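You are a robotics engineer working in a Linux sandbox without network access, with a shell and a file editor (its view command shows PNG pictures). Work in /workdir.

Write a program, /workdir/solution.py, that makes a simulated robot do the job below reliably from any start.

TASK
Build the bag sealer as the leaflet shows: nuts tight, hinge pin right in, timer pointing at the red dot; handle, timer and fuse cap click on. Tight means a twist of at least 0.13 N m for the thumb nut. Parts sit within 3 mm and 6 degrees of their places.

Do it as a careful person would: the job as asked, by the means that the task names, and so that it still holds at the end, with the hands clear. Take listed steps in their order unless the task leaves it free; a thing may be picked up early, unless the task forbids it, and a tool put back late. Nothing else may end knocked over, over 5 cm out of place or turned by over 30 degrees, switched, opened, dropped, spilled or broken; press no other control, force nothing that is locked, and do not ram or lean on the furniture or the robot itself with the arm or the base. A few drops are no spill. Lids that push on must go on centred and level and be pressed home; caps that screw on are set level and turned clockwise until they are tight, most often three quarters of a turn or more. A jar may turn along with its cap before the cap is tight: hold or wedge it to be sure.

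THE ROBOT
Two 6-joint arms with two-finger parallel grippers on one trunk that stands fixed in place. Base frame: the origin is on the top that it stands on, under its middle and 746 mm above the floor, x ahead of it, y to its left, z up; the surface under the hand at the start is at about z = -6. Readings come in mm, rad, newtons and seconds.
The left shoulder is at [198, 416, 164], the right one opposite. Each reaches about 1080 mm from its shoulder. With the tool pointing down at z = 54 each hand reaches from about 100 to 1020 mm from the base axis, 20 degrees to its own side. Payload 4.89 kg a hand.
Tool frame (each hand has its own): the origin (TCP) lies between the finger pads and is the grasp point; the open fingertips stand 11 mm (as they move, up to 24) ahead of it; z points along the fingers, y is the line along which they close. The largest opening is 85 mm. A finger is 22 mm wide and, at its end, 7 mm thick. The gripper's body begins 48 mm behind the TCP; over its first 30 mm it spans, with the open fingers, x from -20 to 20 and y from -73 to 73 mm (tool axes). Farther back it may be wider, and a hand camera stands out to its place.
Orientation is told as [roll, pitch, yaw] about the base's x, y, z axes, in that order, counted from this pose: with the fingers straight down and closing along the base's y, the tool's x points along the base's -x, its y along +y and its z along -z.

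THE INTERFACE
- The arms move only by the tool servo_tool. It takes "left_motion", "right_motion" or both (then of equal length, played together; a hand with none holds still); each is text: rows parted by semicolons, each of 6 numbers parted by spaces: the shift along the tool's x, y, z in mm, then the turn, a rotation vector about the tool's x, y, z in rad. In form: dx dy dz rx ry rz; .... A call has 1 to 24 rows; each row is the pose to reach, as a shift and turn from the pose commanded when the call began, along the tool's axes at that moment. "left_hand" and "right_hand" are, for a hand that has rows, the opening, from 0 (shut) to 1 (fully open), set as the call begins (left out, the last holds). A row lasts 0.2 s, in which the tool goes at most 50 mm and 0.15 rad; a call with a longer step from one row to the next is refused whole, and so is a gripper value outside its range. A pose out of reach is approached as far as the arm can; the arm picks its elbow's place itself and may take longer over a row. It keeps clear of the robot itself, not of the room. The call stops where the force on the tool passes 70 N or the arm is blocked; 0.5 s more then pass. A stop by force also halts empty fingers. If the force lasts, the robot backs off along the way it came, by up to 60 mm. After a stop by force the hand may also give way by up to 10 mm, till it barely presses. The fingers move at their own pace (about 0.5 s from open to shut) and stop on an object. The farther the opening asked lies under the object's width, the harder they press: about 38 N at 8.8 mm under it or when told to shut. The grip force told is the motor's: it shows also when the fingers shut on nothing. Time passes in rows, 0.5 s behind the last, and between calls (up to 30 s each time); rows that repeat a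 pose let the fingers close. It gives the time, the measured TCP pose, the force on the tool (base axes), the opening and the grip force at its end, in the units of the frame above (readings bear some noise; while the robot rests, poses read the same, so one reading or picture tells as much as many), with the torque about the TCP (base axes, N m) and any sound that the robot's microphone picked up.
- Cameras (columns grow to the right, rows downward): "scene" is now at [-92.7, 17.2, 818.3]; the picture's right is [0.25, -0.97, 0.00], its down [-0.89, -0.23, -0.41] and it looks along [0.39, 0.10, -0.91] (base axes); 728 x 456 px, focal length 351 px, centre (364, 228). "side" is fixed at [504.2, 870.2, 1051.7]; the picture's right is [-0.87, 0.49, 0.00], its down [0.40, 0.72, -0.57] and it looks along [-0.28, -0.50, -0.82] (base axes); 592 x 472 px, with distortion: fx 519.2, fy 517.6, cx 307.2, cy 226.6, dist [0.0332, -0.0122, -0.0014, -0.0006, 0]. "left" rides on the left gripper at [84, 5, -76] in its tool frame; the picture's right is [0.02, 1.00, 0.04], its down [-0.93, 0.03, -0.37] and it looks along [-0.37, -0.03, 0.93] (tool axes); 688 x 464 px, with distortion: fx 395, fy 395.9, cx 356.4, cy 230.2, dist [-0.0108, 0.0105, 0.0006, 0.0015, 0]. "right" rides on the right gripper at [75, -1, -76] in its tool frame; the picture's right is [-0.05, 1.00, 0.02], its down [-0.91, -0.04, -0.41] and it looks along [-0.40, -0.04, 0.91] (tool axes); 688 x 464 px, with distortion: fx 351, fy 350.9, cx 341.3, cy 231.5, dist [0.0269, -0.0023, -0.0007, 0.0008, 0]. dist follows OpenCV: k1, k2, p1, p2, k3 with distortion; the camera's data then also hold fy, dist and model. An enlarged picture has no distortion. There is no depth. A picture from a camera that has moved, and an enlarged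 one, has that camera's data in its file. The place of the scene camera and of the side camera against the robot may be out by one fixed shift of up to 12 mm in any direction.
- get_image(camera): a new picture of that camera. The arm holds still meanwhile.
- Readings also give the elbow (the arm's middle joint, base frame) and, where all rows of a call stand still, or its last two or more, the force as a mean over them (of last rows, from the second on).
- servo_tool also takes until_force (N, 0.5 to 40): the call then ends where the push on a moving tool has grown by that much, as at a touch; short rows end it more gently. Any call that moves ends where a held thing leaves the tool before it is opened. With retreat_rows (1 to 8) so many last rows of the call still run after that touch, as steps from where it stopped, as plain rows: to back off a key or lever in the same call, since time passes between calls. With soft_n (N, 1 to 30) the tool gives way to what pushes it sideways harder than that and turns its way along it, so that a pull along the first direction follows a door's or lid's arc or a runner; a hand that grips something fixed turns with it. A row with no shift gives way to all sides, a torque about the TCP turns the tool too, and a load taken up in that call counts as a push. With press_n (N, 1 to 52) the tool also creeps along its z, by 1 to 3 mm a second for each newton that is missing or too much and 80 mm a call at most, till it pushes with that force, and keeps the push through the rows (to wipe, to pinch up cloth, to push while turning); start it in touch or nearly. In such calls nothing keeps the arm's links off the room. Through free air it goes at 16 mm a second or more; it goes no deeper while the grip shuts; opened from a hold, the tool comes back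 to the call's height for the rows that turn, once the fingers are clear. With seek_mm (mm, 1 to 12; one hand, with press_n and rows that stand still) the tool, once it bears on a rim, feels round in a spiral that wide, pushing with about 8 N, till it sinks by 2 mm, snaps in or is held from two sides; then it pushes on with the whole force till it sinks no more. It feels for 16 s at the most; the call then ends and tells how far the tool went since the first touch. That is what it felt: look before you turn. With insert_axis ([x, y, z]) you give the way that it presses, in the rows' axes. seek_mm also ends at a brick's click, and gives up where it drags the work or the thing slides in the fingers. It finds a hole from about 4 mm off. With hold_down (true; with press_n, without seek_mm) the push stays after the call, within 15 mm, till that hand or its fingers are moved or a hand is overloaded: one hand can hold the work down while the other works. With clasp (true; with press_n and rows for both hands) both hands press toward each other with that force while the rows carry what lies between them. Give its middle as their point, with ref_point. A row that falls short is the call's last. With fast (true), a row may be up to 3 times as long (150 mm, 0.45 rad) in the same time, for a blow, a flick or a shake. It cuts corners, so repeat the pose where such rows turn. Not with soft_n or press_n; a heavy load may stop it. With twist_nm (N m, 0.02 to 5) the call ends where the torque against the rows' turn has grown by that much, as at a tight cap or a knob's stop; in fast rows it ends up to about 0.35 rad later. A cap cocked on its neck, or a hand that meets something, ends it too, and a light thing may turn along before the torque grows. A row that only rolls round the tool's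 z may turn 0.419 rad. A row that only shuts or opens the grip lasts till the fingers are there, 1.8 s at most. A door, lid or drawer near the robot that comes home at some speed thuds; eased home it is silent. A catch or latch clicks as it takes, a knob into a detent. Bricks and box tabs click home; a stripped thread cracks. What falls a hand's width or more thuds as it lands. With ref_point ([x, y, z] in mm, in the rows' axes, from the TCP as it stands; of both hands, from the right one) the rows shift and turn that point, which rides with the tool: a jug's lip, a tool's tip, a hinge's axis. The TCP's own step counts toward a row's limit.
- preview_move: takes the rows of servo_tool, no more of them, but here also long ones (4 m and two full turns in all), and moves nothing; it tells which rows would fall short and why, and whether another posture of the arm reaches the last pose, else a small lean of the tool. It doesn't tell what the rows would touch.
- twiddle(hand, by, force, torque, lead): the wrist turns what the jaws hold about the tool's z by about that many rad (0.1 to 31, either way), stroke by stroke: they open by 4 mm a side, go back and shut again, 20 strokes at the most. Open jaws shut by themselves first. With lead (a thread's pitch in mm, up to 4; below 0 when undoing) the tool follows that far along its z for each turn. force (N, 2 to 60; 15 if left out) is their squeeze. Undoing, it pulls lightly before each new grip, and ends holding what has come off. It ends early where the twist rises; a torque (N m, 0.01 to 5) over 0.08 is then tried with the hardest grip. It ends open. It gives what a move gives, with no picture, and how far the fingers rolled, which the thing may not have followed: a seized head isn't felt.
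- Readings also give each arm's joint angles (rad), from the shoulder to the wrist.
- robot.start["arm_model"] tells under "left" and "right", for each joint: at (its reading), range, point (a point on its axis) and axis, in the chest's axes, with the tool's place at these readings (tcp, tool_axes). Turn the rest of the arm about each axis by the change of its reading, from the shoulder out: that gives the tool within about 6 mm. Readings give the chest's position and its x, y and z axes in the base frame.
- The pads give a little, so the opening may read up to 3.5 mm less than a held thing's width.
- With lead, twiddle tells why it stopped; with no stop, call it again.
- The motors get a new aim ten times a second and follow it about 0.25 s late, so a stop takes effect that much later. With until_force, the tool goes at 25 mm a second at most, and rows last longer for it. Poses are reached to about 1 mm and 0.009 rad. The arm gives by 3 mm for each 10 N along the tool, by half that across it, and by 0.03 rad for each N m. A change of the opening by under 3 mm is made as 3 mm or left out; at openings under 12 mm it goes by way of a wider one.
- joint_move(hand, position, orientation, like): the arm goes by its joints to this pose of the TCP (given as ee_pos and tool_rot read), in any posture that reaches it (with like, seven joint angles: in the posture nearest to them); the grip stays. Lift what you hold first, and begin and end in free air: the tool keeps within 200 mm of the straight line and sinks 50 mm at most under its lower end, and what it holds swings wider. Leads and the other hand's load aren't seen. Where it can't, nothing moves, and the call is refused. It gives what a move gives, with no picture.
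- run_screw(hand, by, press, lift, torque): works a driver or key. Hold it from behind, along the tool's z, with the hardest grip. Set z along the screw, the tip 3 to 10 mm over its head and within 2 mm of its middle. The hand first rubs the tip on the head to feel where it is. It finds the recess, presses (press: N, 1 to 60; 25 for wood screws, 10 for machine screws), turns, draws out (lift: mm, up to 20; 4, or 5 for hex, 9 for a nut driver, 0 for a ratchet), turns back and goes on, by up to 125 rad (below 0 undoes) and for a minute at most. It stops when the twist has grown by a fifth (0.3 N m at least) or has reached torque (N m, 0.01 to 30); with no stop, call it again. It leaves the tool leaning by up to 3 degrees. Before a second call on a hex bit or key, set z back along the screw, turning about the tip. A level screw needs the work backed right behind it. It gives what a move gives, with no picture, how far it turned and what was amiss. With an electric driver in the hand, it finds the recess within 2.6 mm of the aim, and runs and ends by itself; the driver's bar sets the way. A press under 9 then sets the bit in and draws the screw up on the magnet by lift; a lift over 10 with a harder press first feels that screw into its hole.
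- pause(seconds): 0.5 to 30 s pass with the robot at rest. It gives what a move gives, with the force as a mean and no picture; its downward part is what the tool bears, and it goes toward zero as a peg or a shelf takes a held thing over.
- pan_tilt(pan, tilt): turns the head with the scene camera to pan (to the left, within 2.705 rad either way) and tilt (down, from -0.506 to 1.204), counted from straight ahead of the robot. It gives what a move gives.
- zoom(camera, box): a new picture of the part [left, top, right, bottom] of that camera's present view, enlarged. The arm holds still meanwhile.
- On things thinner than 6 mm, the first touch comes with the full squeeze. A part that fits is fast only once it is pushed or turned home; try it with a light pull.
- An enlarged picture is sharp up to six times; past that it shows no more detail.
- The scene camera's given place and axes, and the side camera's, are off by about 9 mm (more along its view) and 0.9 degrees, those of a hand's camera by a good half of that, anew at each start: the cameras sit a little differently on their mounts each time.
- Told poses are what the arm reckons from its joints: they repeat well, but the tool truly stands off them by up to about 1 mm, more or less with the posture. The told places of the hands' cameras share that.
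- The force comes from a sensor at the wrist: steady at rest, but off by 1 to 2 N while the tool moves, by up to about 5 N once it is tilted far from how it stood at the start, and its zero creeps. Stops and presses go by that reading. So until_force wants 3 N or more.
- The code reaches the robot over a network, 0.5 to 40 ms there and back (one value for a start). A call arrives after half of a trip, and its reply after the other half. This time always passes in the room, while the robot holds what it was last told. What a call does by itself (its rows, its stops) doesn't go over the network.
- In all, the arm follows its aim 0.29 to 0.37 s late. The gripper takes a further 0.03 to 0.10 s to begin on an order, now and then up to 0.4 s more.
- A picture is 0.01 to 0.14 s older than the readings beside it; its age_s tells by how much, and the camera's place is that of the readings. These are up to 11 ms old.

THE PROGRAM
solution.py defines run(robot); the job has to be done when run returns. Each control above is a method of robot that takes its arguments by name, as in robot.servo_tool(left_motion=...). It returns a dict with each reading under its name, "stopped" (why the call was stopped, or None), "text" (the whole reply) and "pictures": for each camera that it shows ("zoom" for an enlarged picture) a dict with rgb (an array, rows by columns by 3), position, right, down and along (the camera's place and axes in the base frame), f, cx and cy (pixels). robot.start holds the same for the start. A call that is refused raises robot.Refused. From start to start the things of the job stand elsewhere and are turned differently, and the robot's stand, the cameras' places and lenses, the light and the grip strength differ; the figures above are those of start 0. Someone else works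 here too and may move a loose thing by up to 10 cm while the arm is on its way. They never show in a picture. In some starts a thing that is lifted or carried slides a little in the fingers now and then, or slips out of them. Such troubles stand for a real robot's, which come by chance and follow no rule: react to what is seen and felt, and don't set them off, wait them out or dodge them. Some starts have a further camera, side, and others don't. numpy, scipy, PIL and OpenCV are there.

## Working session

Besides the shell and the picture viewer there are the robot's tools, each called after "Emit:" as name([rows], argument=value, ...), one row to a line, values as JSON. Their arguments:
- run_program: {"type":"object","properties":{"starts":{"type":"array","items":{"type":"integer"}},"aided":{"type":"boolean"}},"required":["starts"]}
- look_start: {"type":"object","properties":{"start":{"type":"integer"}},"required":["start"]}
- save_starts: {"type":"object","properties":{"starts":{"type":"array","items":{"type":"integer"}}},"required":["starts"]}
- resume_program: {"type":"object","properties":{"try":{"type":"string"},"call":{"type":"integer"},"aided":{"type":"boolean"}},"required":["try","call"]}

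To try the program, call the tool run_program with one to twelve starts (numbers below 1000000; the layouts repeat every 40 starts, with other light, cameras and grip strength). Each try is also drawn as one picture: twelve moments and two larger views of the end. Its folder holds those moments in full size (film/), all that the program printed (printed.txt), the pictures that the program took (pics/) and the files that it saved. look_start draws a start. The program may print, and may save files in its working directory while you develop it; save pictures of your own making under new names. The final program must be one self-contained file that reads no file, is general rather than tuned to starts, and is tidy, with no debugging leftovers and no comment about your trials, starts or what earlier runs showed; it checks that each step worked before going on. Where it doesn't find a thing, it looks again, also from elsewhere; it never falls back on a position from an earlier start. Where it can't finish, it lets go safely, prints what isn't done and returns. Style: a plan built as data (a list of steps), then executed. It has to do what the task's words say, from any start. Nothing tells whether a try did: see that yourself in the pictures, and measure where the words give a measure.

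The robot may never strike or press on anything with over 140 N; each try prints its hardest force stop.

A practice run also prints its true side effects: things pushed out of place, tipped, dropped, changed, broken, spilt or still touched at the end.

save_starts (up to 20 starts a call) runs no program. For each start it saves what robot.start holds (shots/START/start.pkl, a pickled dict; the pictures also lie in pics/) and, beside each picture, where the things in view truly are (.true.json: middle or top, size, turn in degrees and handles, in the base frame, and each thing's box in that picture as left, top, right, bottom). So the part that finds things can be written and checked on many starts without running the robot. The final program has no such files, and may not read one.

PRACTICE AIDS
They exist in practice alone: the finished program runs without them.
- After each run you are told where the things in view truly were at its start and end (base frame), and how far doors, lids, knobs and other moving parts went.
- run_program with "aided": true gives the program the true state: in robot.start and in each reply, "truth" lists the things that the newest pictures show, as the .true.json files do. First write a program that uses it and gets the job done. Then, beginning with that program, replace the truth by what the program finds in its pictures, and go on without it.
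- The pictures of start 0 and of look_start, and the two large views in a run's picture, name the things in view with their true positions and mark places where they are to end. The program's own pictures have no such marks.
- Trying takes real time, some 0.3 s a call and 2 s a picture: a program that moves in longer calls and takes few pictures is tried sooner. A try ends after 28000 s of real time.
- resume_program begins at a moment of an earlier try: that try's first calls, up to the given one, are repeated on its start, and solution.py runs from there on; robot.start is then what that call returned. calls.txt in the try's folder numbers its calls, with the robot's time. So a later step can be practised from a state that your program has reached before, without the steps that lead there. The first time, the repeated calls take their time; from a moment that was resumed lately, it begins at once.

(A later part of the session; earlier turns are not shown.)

```bash
cd /workdir; wc -l src/*.py; cat dev/mk.sh; cat dev/rs.py; cat dev/ed.py; cat dev/pm.py
```

```text
   133 src/a_geometry.py
   123 src/b_shapes.py
   215 src/c_views.py
    70 src/d_parts.py
   132 src/e_arms.py
   335 src/f_rig.py
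   206 src/g_bench.py
   152 src/h_calibrate.py
   102 src/i_measure.py
   277 src/i_search.py
   258 src/j_grasp.py
   193 src/k_fit.py
   126 src/l_secure.py
   129 src/y_plan.py
  2451 total
#!/bin/bash
# usage: mk.sh tailfile   (dev build)
cd /workdir; (for f in src/[a-y]_*.py; do cat $f; echo; echo; done; cat dev/dbg.py; for f in "$@"; do cat dev/$f; done) > solution.py; python3 -m py_compile solution.py
# restore rig/bench at a picture of a run
exec(open('/workdir/dev/sv.py').read())
Rig.travel=_tr
def restore(run,step,pic=None):
    m=loadrun(run); s=int(run.split('start')[1]); S=m['snaps'][step]
    r=Fake(s%40); rig=Rig.__new__(Rig); rig.robot=r; rig.lenses=m['lenses']
    for h in HANDS: vars(rig.lenses[h]).update(S['lenses'][h])
    rig.table,rig.leaflet,rig.mounts,rig.dice,rig.clicks=S['table'],S['leaflet'],S['mounts'],np.random.default_rng(0),0
    rig.now=r.now=dict(S['now'] if pic is None else m['meta'][pic]['now']); rig.aims={h:rig.pose(h) for h in HANDS}
    rig.loads={h:NO_BALLS for h in HANDS}; rig.clutter=FAR_AWAY; rig.berths=rig.find_berths()
    bench=Bench(rig,S['body'].copy(),S['scale']); bench.boards=S['boards']
    for n,l,c,sag in S['parts']: bench.parts.append(Part(bench.kinds[n],l.copy(),c,sag))
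    bench.refresh()
    return m,bench,rig
def sub(p,a,b,n=1):
    p='/workdir/src/'+p; s=open(p).read()
    assert s.count(a)>=1,(p,a)
    assert n==0 or s.count(a)==n,(p,a,s.count(a))
    open(p,'w').write(s.replace(a,b))
def cut(p,a,b,new):
    p='/workdir/src/'+p; s=open(p).read(); i=s.index(a); j=s.index(b,i+1) if b else len(s)
    open(p,'w').write(s[:i]+new+s[j:])
# usage: pm.py cols scale run:idx,idx run:idx ...
import sys,glob,os
from mont import mont
fs=[]
for a in sys.argv[3:]:
    r,ids=a.split(':'); d=glob.glob('/workdir/runs/'+r)[0]
    L=sorted([f for f in glob.glob(d+'/pics/*.png') if not os.path.basename(f).startswith('000_')],key=lambda f:int(os.path.basename(f).split('_')[0]))
    fs+=[L[int(i)] for i in ids.split(',')]
mont(fs,'/tmp/m.png',int(sys.argv[1]),float(sys.argv[2]))
```

```bash
cd /workdir; cat src/j_grasp.py
```

```text
# ---------------------------------------------------------------- choosing a grasp

MOST_LEAN, LEVEL_LEAN = 1.15, 1.7       # of the tool: at work, and in free air


def load_of(kind, hold):
    balls = kind.shape.balls()
    return np.c_[apply(hold, balls[:, :3]), balls[:, 3]]


def posture_cost(rig, hand, poses, load=None, most_lean=MOST_LEAN):
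    """How awkward it is for the arm to go through these poses; the first is the one that it works in."""
    ease = rig.ease(hand, poses, load) if lean(poses[0]) < most_lean else -1
    if ease < 4:
        return np.inf
    joints = joints_for(hand, poses[0])
    strain = 8 * max(0.9 - joints[2], joints[2] - 2.4, 0) + 60 * max(joints[0] - 0.95, 0) + 0.4 * joints[5] ** 2
    return 5 * lean(poses[0]) + 0.2 * max(35 - ease, 0) + strain


def crowding_cost(clear):
    return np.inf if clear < -1.5 else max(4 - clear, 0) + 12 * max(1 - clear, 0)


def seating(bench, step, hand, hold, width, limit=np.inf, twins=None):
    """The best way to bring the part to its seat in this hold: (cost, twin, how far short of it to let go)."""
    kind, seat = bench.kinds[step.name], bench.seat(step)
    things = [(bench.shape, bench.body)] + [(p.kind.shape, bench.pose(p)) for p in bench.parts if p.carrier == "body"]
    fingers = np.vstack([hand_points(round(width)), hand_points(opened(width, 6))])
    best, most = (limit, None, None), step.safe * bench.scale + 2.5 * (bench.held(hand) is not None)
    for twin in twins or kind.twins:
        goal, short = seat @ twin @ inverse(hold), 0.0
        while lean(goal) < MOST_LEAN and short < most and 5 * lean(goal) + 0.4 * short < best[0]:
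            clear = clearance(apply(shift(*short * seat[:3, 2]) @ goal, fingers), things, 2)
            if clear >= 1:
                hover = raised(shift(*(step.entry + step.margin) * seat[:3, 2]) @ goal, 45)
                cost = posture_cost(bench.rig, hand, [goal, hover], load_of(kind, hold)) + 0.4 * short + 2 - clear
                best = min(best, (cost, twin, short), key=lambda way: way[0])
                break
            short += 1.3 - clear
    return best


EXCHANGES = [level((x, y, z), yaw) for z in (170, 250) for x in (330, 250, 410) for y in (0, 120, -120)
             for yaw in np.arange(12) * PI / 6]


def handing(bench, step, hand, hold, width, limit=np.inf, places=EXCHANGES):
    """The best way to pass a long part to the other hand for seating: (cost, the part's pose then, that hand's choice)."""
    rig, kind, taker, own = bench.rig, bench.kinds[step.name], OTHER[hand], inverse(hold)
    best, load = (limit, None, None), load_of(kind, hold)
    for grasp in kind.grasps:
        apart, other, alike = grasp.pose[0, 3] - own[0, 3], inverse(grasp.pose), grasp.pose[:3, 2] @ own[:3, 2]
        square = max(abs(grasp.pose[0, 2]), abs(own[0, 2]), alike) < 0.2
        if kind.round or not square or grasp.pose[0, 0] * apart < 50 or own[0, 0] * apart > 0:
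            continue
        onward = grasp.cost + seating(bench, step, taker, other, grasp.width, best[0])[0]
        tilts = [swung(shift(*-kind.shape.middle), np.zeros(3), grasp.pose[:3, 2] + own[:3, 2] + side * EY, -EZ)
                 for side in ((0.3, -0.3) if alike < -0.9 else (0,))]
        for pose in (place @ tilt for tilt in tilts for place in places):
            giving, taking = pose @ own, pose @ grasp.pose
            if onward + 8.5 < best[0] and mirrored(hand, giving)[1, 2] > 0:
                cost = onward + posture_cost(rig, hand, [giving, giving @ shift(z=-70)], load, LEVEL_LEAN)
                if cost + 4 < best[0]:
                    cost += posture_cost(rig, taker, [taking, taking @ shift(z=-70)], None, LEVEL_LEAN)
                    links = [rig.sweep(side, [tool])[:sum(LINK_BALLS)] for side, tool in ((hand, giving), (taker, taking))]
                    if cost < best[0] and ball_gap(*links) > 30:
                        best = cost, pose, Choice(cost, taker, other, grasp.width, opened(grasp.width, 12))
    return best


def bare_places(bench, kind):
    """Level poses on the table that are well away from the body, the boards and the robot's feet, the handiest first."""
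    rig = bench.rig
    leaflet = np.c_[apply(rig.leaflet, [(90, y, 0) for y in (-140, 0, 140)]), np.full(3, 110)]
    taken = np.vstack([*bench.boards, rig.clutter, leaflet, MAST[0]] + [(*ARM_FOOT * (1, side, 0), 110) for side in (-1, 1)])
    points = apply(rig.table, plan_grid((-660, -130), (-560, 561), 40, 0)).reshape(-1, 3)
    places = []
    for yaw in np.arange(12) * PI / 6:
        covered = points[:, None] + np.linspace(-1, 1, 5)[:, None] * kind.shape.corners[:, 0].max() * heading(yaw)
        room = (norm(covered[:, :, None, :2] - taken[:, :2]) - taken[:, 3]).min((1, 2))
        costs = np.maximum(90 - room, 0) + 0.12 * norm(points - place_of(bench.body)) + 8 * rig.dice.random(len(points))
        places += [(costs[index], level(points[index], yaw)) for index in np.argsort(costs)[:15] if room[index] > 12]
    return [place for _, place in sorted(places, key=lambda place: place[0])]


def laying(kind, hold):
    """The best way to lay a held part down, upright if that can be: (cost, its pose on a level place)."""
    side = unit(-hold[2, :3] * (kind.round, 1, 0) + 1e-6 * EY)
    for cost, up in ((0, EZ), (25, side), (70, -EZ)):
        pose = inverse(frame(kind.shape.middle, np.roll(up, 1) if kind.round else EX, up))
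        pose = raised(pose, -apply(pose, kind.shape.corners)[:, 2].min())
        if lean(pose @ inverse(hold)) < MOST_LEAN and apply(pose @ inverse(hold), CAMERA_FRONT)[:, 2].min() > -6:
            break
    return cost + 5 * lean(pose @ inverse(hold)), pose


def takings(bench, part):
    """The ways to close the fingers on a loose part, cheapest first: (cost, grasp, the part in the tool's frame)."""
    pose, kind = bench.pose(part), part.kind
    floor = apply(pose, kind.shape.corners)[:, 2].min()
    floor -= 0.2 if kind.round or floor < bench.height + 12.5 else 5
    spins = [turn(np.arctan2(pose[2, 1], pose[2, 0]) * EZ) @ spin for spin in SPINS] if kind.round else [np.eye(4)]
    ways = []
    for grasp, spin in itertools.product(kind.grasps, spins):
        goal = pose @ spin @ grasp.pose
        if goal[2, 2] < -np.cos(MOST_LEAN) and abs(goal[2, 1]) < 0.3 and (
                apply(goal, hand_points(round(grasp.width)))[:, 2].min() > floor + 1):
            tried = sum((goal[:3, 1] @ other[:3, 1]) ** 2 * np.exp(-norm(offset(goal, other)[:3]) / 8) for other in part.shunned)
            ways.append((grasp.cost + 5 * lean(goal) + 12 * tried, grasp, inverse(spin @ grasp.pose)))
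    return sorted(ways, key=lambda way: way[0])


@dataclass
class Choice:
    cost: float
    hand: str = None
    hold: np.ndarray = None     # the part in the tool's frame
    width: float = 0.0
    opening: int = 0


def finger_room(goal, width, things, ledges):
    """The cost of getting the fingers round a part among these things, and the opening to come with."""
    options = []
    for opening, cost in ((opened(width, 9), 0), (opened(width, 5), 2)):
        points = apply(goal, np.vstack([hand_points(round(width)), hand_points(opening), hand_points(opening) - 18 * EZ]))
        options.append((cost + crowding_cost(clearance(points, things)) + min(crowding_cost(clearance(points, ledges)), 30), opening))
    return min(options)


def choose(bench, part, onward):
    """The best hand and grasp for a loose part; onward(hand, hold, width, limit) is the cost of what is to follow."""
    def posture(hand, goal):
        return posture_cost(bench.rig, hand, [goal, goal @ shift(z=-55), raised(goal, 90)]) - 5 * lean(goal)

    best, things, sequels, postures = Choice(500.0), bench.things(but=part), {}, {}
    for (cost, grasp, hold), hand in itertools.product(takings(bench, part), HANDS):
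        goal, limit = bench.pose(part) @ inverse(hold), best.cost - cost - 0.5
        if limit < 1.5:
            break
        alike = hand, *np.rint(20 * goal[:3, :3]).ravel(), *np.rint(place_of(goal) / 12)
        if alike not in postures:
            postures[alike] = posture(hand, goal)
        if postures[alike] + sequels.get((hand, grasp), 0) > limit:
            continue
        later = sequels.get((hand, grasp)) or onward(hand, hold, grasp.width, limit)[0]
        sequels[hand, grasp] = later if part.kind.spins else 0
        if postures[alike] + later < limit:
            crowding, opening = finger_room(goal, grasp.width, things, bench.ledges)
            if postures[alike] + later + crowding < limit:
                choice = Choice(cost + posture(hand, goal) + later + crowding, hand, hold, grasp.width, opening)
                best = min(best, choice, key=lambda choice: choice.cost)
    return best


# ---------------------------------------------------------------- taking a part

def pick(bench, part, choice):
    """Look at the part closely from two sides, take it from the table or from the other hand, and lift it."""
    rig, hand, kind, pose, giver = bench.rig, choice.hand, part.kind, bench.pose(part), part.carrier
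    goal, middle = pose @ inverse(choice.hold), apply(pose, part.kind.shape.middle)
    near, avoid = goal @ shift(z=-55), rig.balls(giver) if giver in HANDS else FAR_AWAY
    asides = [turned_about(goal @ shift(-15, 0, -back), middle, angle * goal[:3, axis])
              for axis, angle in ((0, 0.5), (0, -0.5), (0, 0.28), (0, -0.28), (1, 0.4), (1, -0.4), (0, 0)) for back in (100, 60)]
    aside = next((aside for aside in asides if rig.ease(hand, [aside, near]) > 10 and rig.route(hand, aside, avoid)[0] >= 0
                  and clearance(apply(aside, hand_points(60)), bench.things(), 8) >= 8), near)
    rig.travel(hand, aside, 60, then=[near, goal], alone=giver in HANDS)
    views = close_ups(bench, hand, kind, pose, 10)
    rig.move(hand, near, settle=1)
    latest, blinds = close_ups(bench, hand, kind, pose, 8), bench.things(but=part)
    if giver in HANDS:
        fit = fit_held(kind, [pose], rig.pose(giver), views + latest, blinds)
    else:
        fit = fit_part(kind, pose, views + latest, blinds, sag=part.sag)
    log("pick fit", backing(kind, fit, latest, blinds), fit.score, fit.weakest, fit.count, offset(pose, fit.pose) * (1, 1, 1, 57, 57, 57), "z", fit.pose[2, 3] - bench.height, "sag", fit.sag)  # DEV
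    if fit.score < 0.45 or backing(kind, fit, latest, blinds) < 0.38:
        if giver not in HANDS:
            bench.forget(part)
        raise Trouble("it is no longer where it was seen")
    part.sag = fit.sag
    bench.put(part, oriented(kind, fit.pose, views + latest, blinds))
    if norm(offset(pose, bench.pose(part)) * (1, 1, 1, 25, 25, 25)) > 5:
        raise Trouble("it lies otherwise than it seemed")
    goal = bench.pose(part) @ inverse(choice.hold)
    over = tip_depth(choice.width) - apply(choice.hold, kind.shape.corners)[:, 2].min() + 3
    part.shunned.append(goal)
    rig.move(hand, goal @ shift(z=-over), choice.opening)
    rig.land(hand, goal @ shift(z=-over), apply(goal, (0, 0, 20)), (0.4, 0.4, 0.35, 0.004, 0.004, 0.004))
    if rig.push(hand, over * goal[:3, 2], 4.5, 4.0) > 1.3:
        rig.move(hand, near)
        raise Trouble("the fingers met something beside it")
    if over < 8:
        rig.push(hand, 2 * goal[:3, 2], 3.5, 1.0)       # so flat a part is taken with the fingertips on its support
    gap = rig.grip(hand, choice.width - kind.squeeze)
    if not -4.5 < gap - choice.width < 2.0:
        rig.release(hand)
        if gap < 1 and giver not in HANDS and len(part.shunned) > 1:
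            bench.forget(part)
        raise Trouble(f"the fingers closed to {gap:.1f} mm, not to {choice.width:.1f}")
    bench.put(part, bench.pose(part), hand)
    part.tries = 0
    if giver in HANDS:
        rig.release(giver, 70)
    if not rig.lift(hand):
        let_go(bench, part)
        if middle[2] > bench.height + DECK:
            bench.forget(part)
        raise Trouble("it does not come up")


def let_go(bench, part, carrier="table"):
    hand = part.carrier
    bench.put(part, bench.pose(part), carrier)
    bench.rig.release(hand)


def set_down(bench, part, step=None):
    """Lay the held part on a bare place of the table, if possible so that it can be taken from there for the step."""
    rig, hand, kind = bench.rig, part.carrier, part.kind

    def handy(pose):
        tool = pose @ inverse(part.local)
        return posture_cost(rig, hand, [tool, raised(tool, 90), tool @ shift(z=-40)], rig.loads[hand]) < 15

    lying = laying(kind, part.local)[1]
    poses = list(itertools.islice(filter(handy, (place @ lying for place in bare_places(bench, kind))), 40))
    if not poses:
        raise Trouble(f"there is no place to set the {kind.name} down")
    pose = next((pose for pose in poses[::2] if step is None
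                 or choose(bench, Part(kind, pose), partial(seating, bench, step)).cost < 70), poses[0])
    log("handing down", place_of(pose), pose[:3, 2])  # DEV
    rig.travel(hand, raised(pose, 30) @ inverse(part.local), then=[pose @ inverse(part.local)])
    rig.push(hand, -36 * EZ, 4, 2.0)
    rig.move(hand, raised(rig.pose(hand), 1.2))
    let_go(bench, part)


def lying_over(bench, part):
    """Another loose part that lies across this one, if there is any."""
    outline = apply(bench.pose(part), part.kind.shape.edges(1000 * EZ, 4)[0])
    above = np.vstack([outline + height * EZ for height in (6, 14, 22, 30)])
    return next((other for other in bench.parts if other is not part and other.carrier == "table"
                 and clearance(above, [(other.kind.shape, bench.pose(other))]) < -1), None)


def fetch(bench, part, step):
    """Pick the part up: so that it can be seated, else passed on, else laid down in a better way."""
    upper = lying_over(bench, part)
    purposes = [] if upper else [partial(seating, bench, step), partial(handing, bench, step)]
    part = upper or part
    for onward in purposes + [lambda hand, hold, *_: laying(part.kind, hold)]:
        choice = choose(bench, part, onward)
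        log("choice", part.kind.name, choice.cost, choice.hand, choice.opening, None if choice.hold is None else (apply(inverse(choice.hold), (0, 0, tip_depth(choice.width))), choice.hold[2, :3]))  # DEV
        if choice.hand:
            pick(bench, part, choice)
            return set_down(bench, part) if upper else None
    raise Trouble(f"neither hand can get at the {part.kind.name}")
```

```bash
cd /workdir; cat src/f_rig.py
```

```text
# ---------------------------------------------------------------- moving and looking

FULL_GAP = 85.0
ROW_SHIFT, ROW_TURN, ROWS_PER_CALL = 44.0, 0.14, 24
LEAST_STEP = np.array([1, 1, 1, 0.009, 0.009, 0.009])       # the arm makes no smaller step along any base axis
PARKING = [np.array([swing, lift, bend, lift + bend, PI / 2, 0.0])
           for swing in (-2.3, -1.8, -1.4, -1.0, -0.7, -0.45, -0.2, 0.05, 0.3, 0.6)
           for lift, bend in ((0.0, 1.75), (-0.3, 1.95), (-0.25, 1.6), (0.25, 1.5))]
HEIGHTS = (0, 130, 180, 240, 330)
FAR_AWAY = np.array([[0.0, 0.0, -1000.0, 1.0]])


def opened(width, extra):
    return int(round(max(width + extra, 13)))


def between(start, goal, share):
    step = inverse(start) @ goal
    return start @ shift(*share * place_of(step)) @ turn(share * turn_of(step))


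def straight(start, goal, stride=ROW_SHIFT, swing=ROW_TURN):
    step = inverse(start) @ goal
    count = int(max(norm(place_of(step)) / stride, norm(turn_of(step)) / swing)) + 1
    return [between(start, goal, (i + 1) / count) for i in range(count)]


class Rig:
    """The robot: its readings, its cameras, and moves that keep clear of the room."""

    def __init__(self, robot):
        self.robot, self.now = robot, robot.start
        pictures = robot.start["pictures"]
        self.lenses = {name: Lens(pictures[name]) for name in ("scene", *HANDS)}
        self.mounts = {hand: inverse(self.pose(hand)) @ told_pose(pictures[hand]) for hand in HANDS}
        self.aims = {hand: self.pose(hand) for hand in HANDS}
        self.clicks = 0
        self.loads = {hand: NO_BALLS for hand in HANDS}
        self.clutter, self.dice = FAR_AWAY, np.random.default_rng(0)
        self.scene = View(pictures["scene"], self.lenses["scene"], balls=self.own_balls())
        self.table = find_table(self.scene)
        self.leaflet = find_leaflet(self.scene, self.table)
        self.berths = self.find_berths()

    # readings

    def call(self, control, **arguments):
        try:
            reply = getattr(self.robot, control)(**arguments)
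        except self.robot.Refused as refusal:
            raise Trouble(f"{control} was refused: {refusal}") from refusal
        if "left_ee_pos" in reply:
            self.now = reply
            heard = " ".join(line for line in reply["text"].split("\n") if line.startswith("heard"))
            self.clicks += heard.count("snap") + heard.count("click") - heard.count("pop")
        return reply

    def pose(self, hand):
        roll, pitch, yaw = self.now[hand + "_tool_rot"]
        return self.lenses[hand].base @ tool_pose(self.now[hand + "_ee_pos"], yaw, pitch, roll)

    def joints(self, hand):
        return np.delete(self.now[hand + "_joint angles"], 2)

    def gap(self, hand):
        return self.now[hand + "_finger_gap"]

    def holds(self, hand):
        return self.gap(hand) > 1.5 and self.now[hand + "_grip_force"] > 2

    def force(self, hand):
        return np.array(self.now[hand + "_contact_force"])

    # pictures

    def mount(self, hand):
        return self.mounts[hand] @ self.lenses[hand].error

    def aimed(self, hand, point, distance, yaw, pitch=0.0):
        """The tool pose from which the hand's camera looks straight at the point."""
        pose = tool_pose((0, 0, 0), yaw, pitch)
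        return shift(*point - apply(pose @ self.mount(hand), (0, 0, distance))) @ pose

    def pixels(self, hand, pose, points):
        lens = self.lenses[hand]
        local = apply(inverse(pose @ self.mount(hand)), points)
        return lens.centre + lens.focal * local[:, :2] / np.maximum(local[:, 2:], 1.0)

    def frames(self, hand, pose, points):
        """Which points would be in the picture from this tool pose."""
        pixels = self.pixels(hand, pose, points)
        return ((pixels > 8) & (pixels < self.lenses[hand].size - 8)).all(1)

    def look(self, hand, points=None, border=6.0):
        """A picture by the hand's camera, enlarged to the given points and a border round them."""
        lens = self.lenses[hand]
        blinds = [(finger_shape(self.gap(side), 0.8), self.pose(side)) for side in HANDS]
        balls = np.vstack([self.bulk(OTHER[hand]), self.balls(hand)[:TRUNK_BALLS]])
        if points is None:
            view = View(self.call("get_image", camera=hand)["pictures"][hand], lens, blinds, balls)
            flanks = [(11, side * (self.gap(hand) / 2 + 3), z) for side in (-1, 1) for z in range(-16, 6, 3)]
            lens.greys.append(np.median(warmth(sample(view.rgb, view.project(apply(self.pose(hand), flanks))) + 0.0)))
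            return view
        points = (np.reshape(points, (-1, 1, 3)) + border * np.vstack([np.eye(3), -np.eye(3)])).reshape(-1, 3)
        pixels = np.clip(self.pixels(hand, self.pose(hand), points), 0, lens.size)
        half = lens.size * np.clip((np.ptp(pixels, axis=0) / lens.size).max(), 1 / 6, 1) / 2
        middle = np.clip((pixels.min(0) + pixels.max(0)) / 2, half, lens.size - half)
        box = [int(round(v)) for v in (*(middle - half), *(middle + half))]
        return View(self.call("zoom", camera=hand, box=box)["pictures"]["zoom"], lens, blinds, balls)

    # clearance

    def balls(self, hand, joints=None, load=None):
        eye = place_of(self.mounts[hand])
        extras = [(0, side * y, z, r) for y, z, r in ((18, 6, 18), (30, -22, 24), (46, -60, 28)) for side in (-1, 1)]
        extras += [(*eye + (7, 0, -16), 28), (55, 0, -118, 22)]
        extras = np.vstack([extras, self.loads[hand] if load is None else load])
        return arm_balls(hand, self.joints(hand) if joints is None else joints, extras)

    def bulk(self, hand, joints=None):
        """The balls of the mast and of this arm without its fingers: what blocks the other hand's sight."""
        balls = self.balls(hand, joints, NO_BALLS)
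        return np.vstack([MAST, np.delete(balls, sum(LINK_BALLS) + np.arange(4), 0)])

    def sweep(self, hand, poses):
        joints = [joints_for(hand, pose) for pose in poses]
        return np.vstack([NO_BALLS] + [self.balls(hand, q) for q in joints if q is not None])

    def own_balls(self):
        return np.vstack([MAST] + [self.balls(hand) for hand in HANDS]) + (0, 0, 0, 12)

    def room_gap(self, balls):
        """How clear one arm is of the walls and their shelf, the leaflet, the mast and itself, and its links of the table."""
        moving = balls[sum(LINK_BALLS[:2]) + 2:]
        x, y, z = apply(inverse(self.table), moving[:, :3]).T
        shelf = np.maximum(-255 - x, 0.93 * (625 - 0.38 * x - z))
        walls = np.min([-x - 15, y + TABLE_WIDTH / 2 - 15, shelf], 0) - moving[:, 3]
        links = balls[TRUNK_BALLS:sum(LINK_BALLS)]
        return min(walls.min(), (links[:, 2] - links[:, 3]).min() - self.table[2, 3] - 15, ball_gap(links, self.clutter),
                   solid_gap(moving, LEAFLET_STAND.solids[0], self.leaflet),
                   ball_gap(moving, MAST), ball_gap(balls[HAND_BALLS:], balls[:TRUNK_BALLS]) - 28, ball_gap(links, FEET) - 29)

    def find_berths(self):
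        """For each arm, the joint angles and balls of the postures in which it may wait."""
        postures = {hand: [(joints, self.balls(hand, joints, NO_BALLS)) for joints in PARKING] for hand in HANDS}
        return {hand: [posture for posture in postures[hand] if self.room_gap(posture[1]) > 25] for hand in HANDS}

    def ease(self, hand, poses, load=None):
        """The least clearance of the arm in these poses, if the other arm is put where it suits."""
        joints = [joints_for(hand, pose) for pose in poses]
        if any(q is None for q in joints) or np.ptp([q[5] for q in joints]) > 4:
            return -100.0
        balls = [self.balls(hand, q, load) for q in joints]
        least, apart = min(40.0, *map(self.room_gap, balls)), -100.0
        for _, other in self.berths[OTHER[hand]]:
            apart = max(apart, ball_gap(np.vstack(balls), other) - 15)
            if apart >= least:
                break
        return min(least, apart)

    def ways(self, hand, goal, detours):
        """Ways to the goal: up, across by the joints and down; then so many with a chance bend in them."""
        start = self.pose(hand)
        folds = [(height, fold * np.array([0, -1, 1, 0, 0, 0]), 0.5) for height in HEIGHTS for fold in (0, 0.3, -0.3)]
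        for _ in range(detours):
            swing, lift, bend, roll = self.dice.uniform(-1, 1, 4) * (0.7, 0.7, 0.7, 1.5)
            folds.append((self.dice.choice(HEIGHTS), np.array([swing, lift, bend, lift + bend, 0, roll]), self.dice.random()))
        for height, fold, share in folds:
            ends = [raised(pose, max(0.0, self.table[2, 3] + height - pose[2, 3])) for pose in (start, goal)]
            first, last = (joints_for(hand, pose) for pose in ends)
            if last is None or (first is None and height > 0):
                continue
            first = self.joints(hand) if first is None else first
            via = first + share * (last - first) + fold
            knots = [start] + [pose_for(hand, joints) for a, b in ((first, via), (via, last))
                               for joints in np.linspace(a, b, int(np.abs(b - a).max() / 0.13) + 2)[:-1]] + [ends[1], goal]
            knots[1] = ends[0]
            yield [pose for a, b in zip(knots, knots[1:]) if not np.allclose(a, b) for pose in straight(a, b)] or [goal]

    def route(self, hand, goal, avoid=FAR_AWAY, detours=0):
        """The clearest of some ways to the goal: its spare clearance, its poses and the balls that it sweeps."""
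        best, here, last = (-np.inf, None, None), self.balls(hand), joints_for(hand, goal)
        if last is None:
            return best
        wanted = min(20, self.room_gap(here) - 3, self.room_gap(self.balls(hand, last)) - 3)
        apart, ends = min(25, ball_gap(here, avoid) - 3), np.array([self.pose(hand)[:2, 3], goal[:2, 3]])
        for poses in self.ways(hand, goal, detours):
            clear, swept = np.inf, [here]
            for index, pose in enumerate(poses):
                joints = joints_for(hand, pose)
                if joints is not None:
                    swept.append(self.balls(hand, joints))
                    clear = min(clear, self.room_gap(swept[-1]) - wanted, ball_gap(swept[-1], avoid) - apart)
                    if norm(ends - pose[:2, 3]).min() > 8:
                        clear = min(clear, ball_gap(swept[-1][TRUNK_BALLS:], self.clutter) - 12)
                elif index > 1:
                    clear = -np.inf
                if clear <= best[0]:
                    break
            else:
                best = clear, poses, np.vstack(swept)
            if best[0] >= 0:
                break
        return best

    def make_way(self, hand, needed, insist=True):
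        """Put this arm where it is clear of the balls that the other one needs, which may first have to give way."""
        present, other = ball_gap(self.balls(hand), needed), OTHER[hand]
        if present > 30:
            return
        options = []
        for joints, _ in self.berths[hand]:
            joints = np.r_[joints[:5], np.clip(self.joints(hand)[5], -2.8, 2.8)]
            balls = self.balls(hand, joints)
            if self.room_gap(balls) > 20 and ball_gap(balls, needed) > present + 3:
                effort = 15 * np.abs(joints - self.joints(hand)).max()
                options.append((min(ball_gap(balls, needed), 110) - effort, pose_for(hand, joints)))
        berths = [pose for _, pose in sorted(options, key=lambda option: -option[0])[:6]]
        for (detours, least), pose in itertools.product(((0, 0), (40, -10)), berths):
            clear, poses, _ = self.route(hand, pose, self.balls(other), detours)
            if clear >= least:
                return self.follow(hand, poses)
        if berths and insist:
            clear, _, swept = self.route(hand, berths[0], detours=40)
            if clear > -12:
                self.make_way(other, swept, False)
                self.make_way(hand, needed, False)

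    # moves

    def send(self, hand, poses, gap=None, **options):
        """One call that leads the tool through these poses."""
        back = inverse(self.aims[hand])
        rows = [np.r_[place_of(back @ pose), turn_of(back @ pose)] for pose in poses]
        arguments = {hand + "_motion": "; ".join(" ".join(f"{v:.5f}" for v in row) for row in rows), **options}
        if gap is not None:
            arguments[hand + "_hand"] = float(np.clip(gap / FULL_GAP, 0, 1))
        reply = self.call("servo_tool", **arguments)
        lag = offset(self.pose(hand), poses[-1])
        if reply["stopped"] or "now the measured" in reply["text"]:
            lag[:] = 0
        play = LEAST_STEP * (0.7 + 0.4 * max(norm(self.force(hand)) - 2, 0))
        self.aims[hand] = nudged(self.pose(hand), np.clip(lag, -play, play))
        if any(len(self.loads[side]) and not self.holds(side) for side in HANDS):
            raise Trouble("it has slipped out of the fingers")
        return reply

    def follow(self, hand, poses, gap=None, settle=0):
        """Lead the tool through free air along these poses."""
        poses = list(poses) + [poses[-1]] * settle
        while poses:
            rows = straight(self.aims[hand], poses[0], 49, 0.148) + poses[1:]
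            reply = self.send(hand, rows[:ROWS_PER_CALL], gap)
            if reply["stopped"]:
                raise Trouble(f"the {hand} arm was {reply['stopped'].split(';')[0]}")
            if norm(place_of(rows[:ROWS_PER_CALL][-1]) - place_of(self.pose(hand))) > 8:
                raise Trouble(f"the {hand} arm fell short of its way")
            poses = rows[ROWS_PER_CALL:]

    def travel(self, hand, goal, gap=None, then=(), settle=2, alone=False):
        """Go to the goal by a clear way. Unless this arm moves alone, the other first clears it and the poses to follow."""
        clear, poses, swept = self.route(hand, goal, detours=60)
        if clear < -12:
            raise Trouble(f"the {hand} arm has no clear way")
        if not alone:
            self.make_way(OTHER[hand], np.vstack([swept, self.sweep(hand, then)]))
        if ball_gap(swept, self.balls(OTHER[hand])) < 20:
            clear, poses, _ = self.route(hand, goal, self.balls(OTHER[hand]), 80)
            if clear < -18:
                raise Trouble("the arms are in each other's way")
        self.follow(hand, poses, gap, settle)

    def withdraw(self, hand):
        """Bring the arm to one of its waiting postures, high over the table."""
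        postures = [joints for joints, _ in self.berths[hand] if -1.2 < joints[0] < 0.1]
        for least, joints in itertools.product((0, -14), self.dice.permutation(postures)):
            clear, poses, _ = self.route(hand, pose_for(hand, joints), self.balls(OTHER[hand]), 15)
            if clear >= least:
                return self.follow(hand, poses)

    def move(self, hand, goal, gap=None, stride=ROW_SHIFT, settle=0):
        self.follow(hand, straight(self.aims[hand], goal, stride), gap, settle)

    def land(self, hand, goal, point, slack):
        """Bring a point that rides with the tool to where the goal has it, within the slack of each axis.

        The arm comes to rest anywhere within half a step of its aim, so an axis that is off is landed anew.
        """
        self.move(hand, goal, stride=15, settle=1)
        rider = shift(*apply(inverse(goal), point))
        for _ in range(10):
            miss = offset(self.pose(hand) @ rider, goal @ rider)
            miss *= np.abs(miss) > slack
            if not miss.any():
                return
            aim = nudged(self.aims[hand], miss - 0.7 * np.clip(miss, -LEAST_STEP / 2, LEAST_STEP / 2))
            self.follow(hand, [nudged(aim, 2.4 * LEAST_STEP * (miss != 0)), aim])

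    def push(self, hand, way, force, stride=2.0):
        """Go the given way unless the push against it grows to the force; tells how much of the way is left."""
        goal, start = shift(*way) @ self.aims[hand], place_of(self.pose(hand))
        rows = straight(self.aims[hand], goal, max(stride, norm(way) / (ROWS_PER_CALL - 1)))
        self.send(hand, rows, until_force=force)
        return norm(way) - (place_of(self.pose(hand)) - start) @ unit(way)

    def lift(self, hand):
        """Lift what is held unless it resists; beside the other arm's foot, where the arm may balk, go on slantwise."""
        away = (place_of(self.pose(hand)) - self.balls(OTHER[hand])[0, :3]) * (1, 1, 0)
        ways = [EZ, EZ + unit(away)] if norm(away) < 150 else [EZ]
        return min(self.push(hand, 36 * way, 9, 9.0) for way in ways) < 8

    def bear(self, hand, way, force, done):
        """Push ever harder along the way, giving in sideways, till done() or up to the force; then ease off."""
        zero = self.force(hand)
        for _ in range(30):
            load = self.force(hand) - zero
            if done() or -load @ way > force - 3:
                break
            if self.send(hand, [shift(*1.6 * way + 0.1 * (load - (load @ way) * way)) @ self.aims[hand]])["stopped"]:
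                break
        self.send(hand, straight(self.aims[hand], self.pose(hand), 8))

    def wiggle(self, hand, way):
        """Feel round in a small circle while going this much farther."""
        aim = shift(*way) @ self.aims[hand]
        self.send(hand, [shift(*aside) @ aim for aside in circle(0, unit(way), 1.3, 7)[0]] + [aim])

    def grip(self, hand, gap):
        self.send(hand, [self.aims[hand]] * 3, gap)
        return self.gap(hand)

    def release(self, hand, back=35):
        """Open the fingers a little and draw them back."""
        self.grip(hand, opened(self.gap(hand), 7))
        self.move(hand, self.aims[hand] @ shift(z=-back), stride=12)
```

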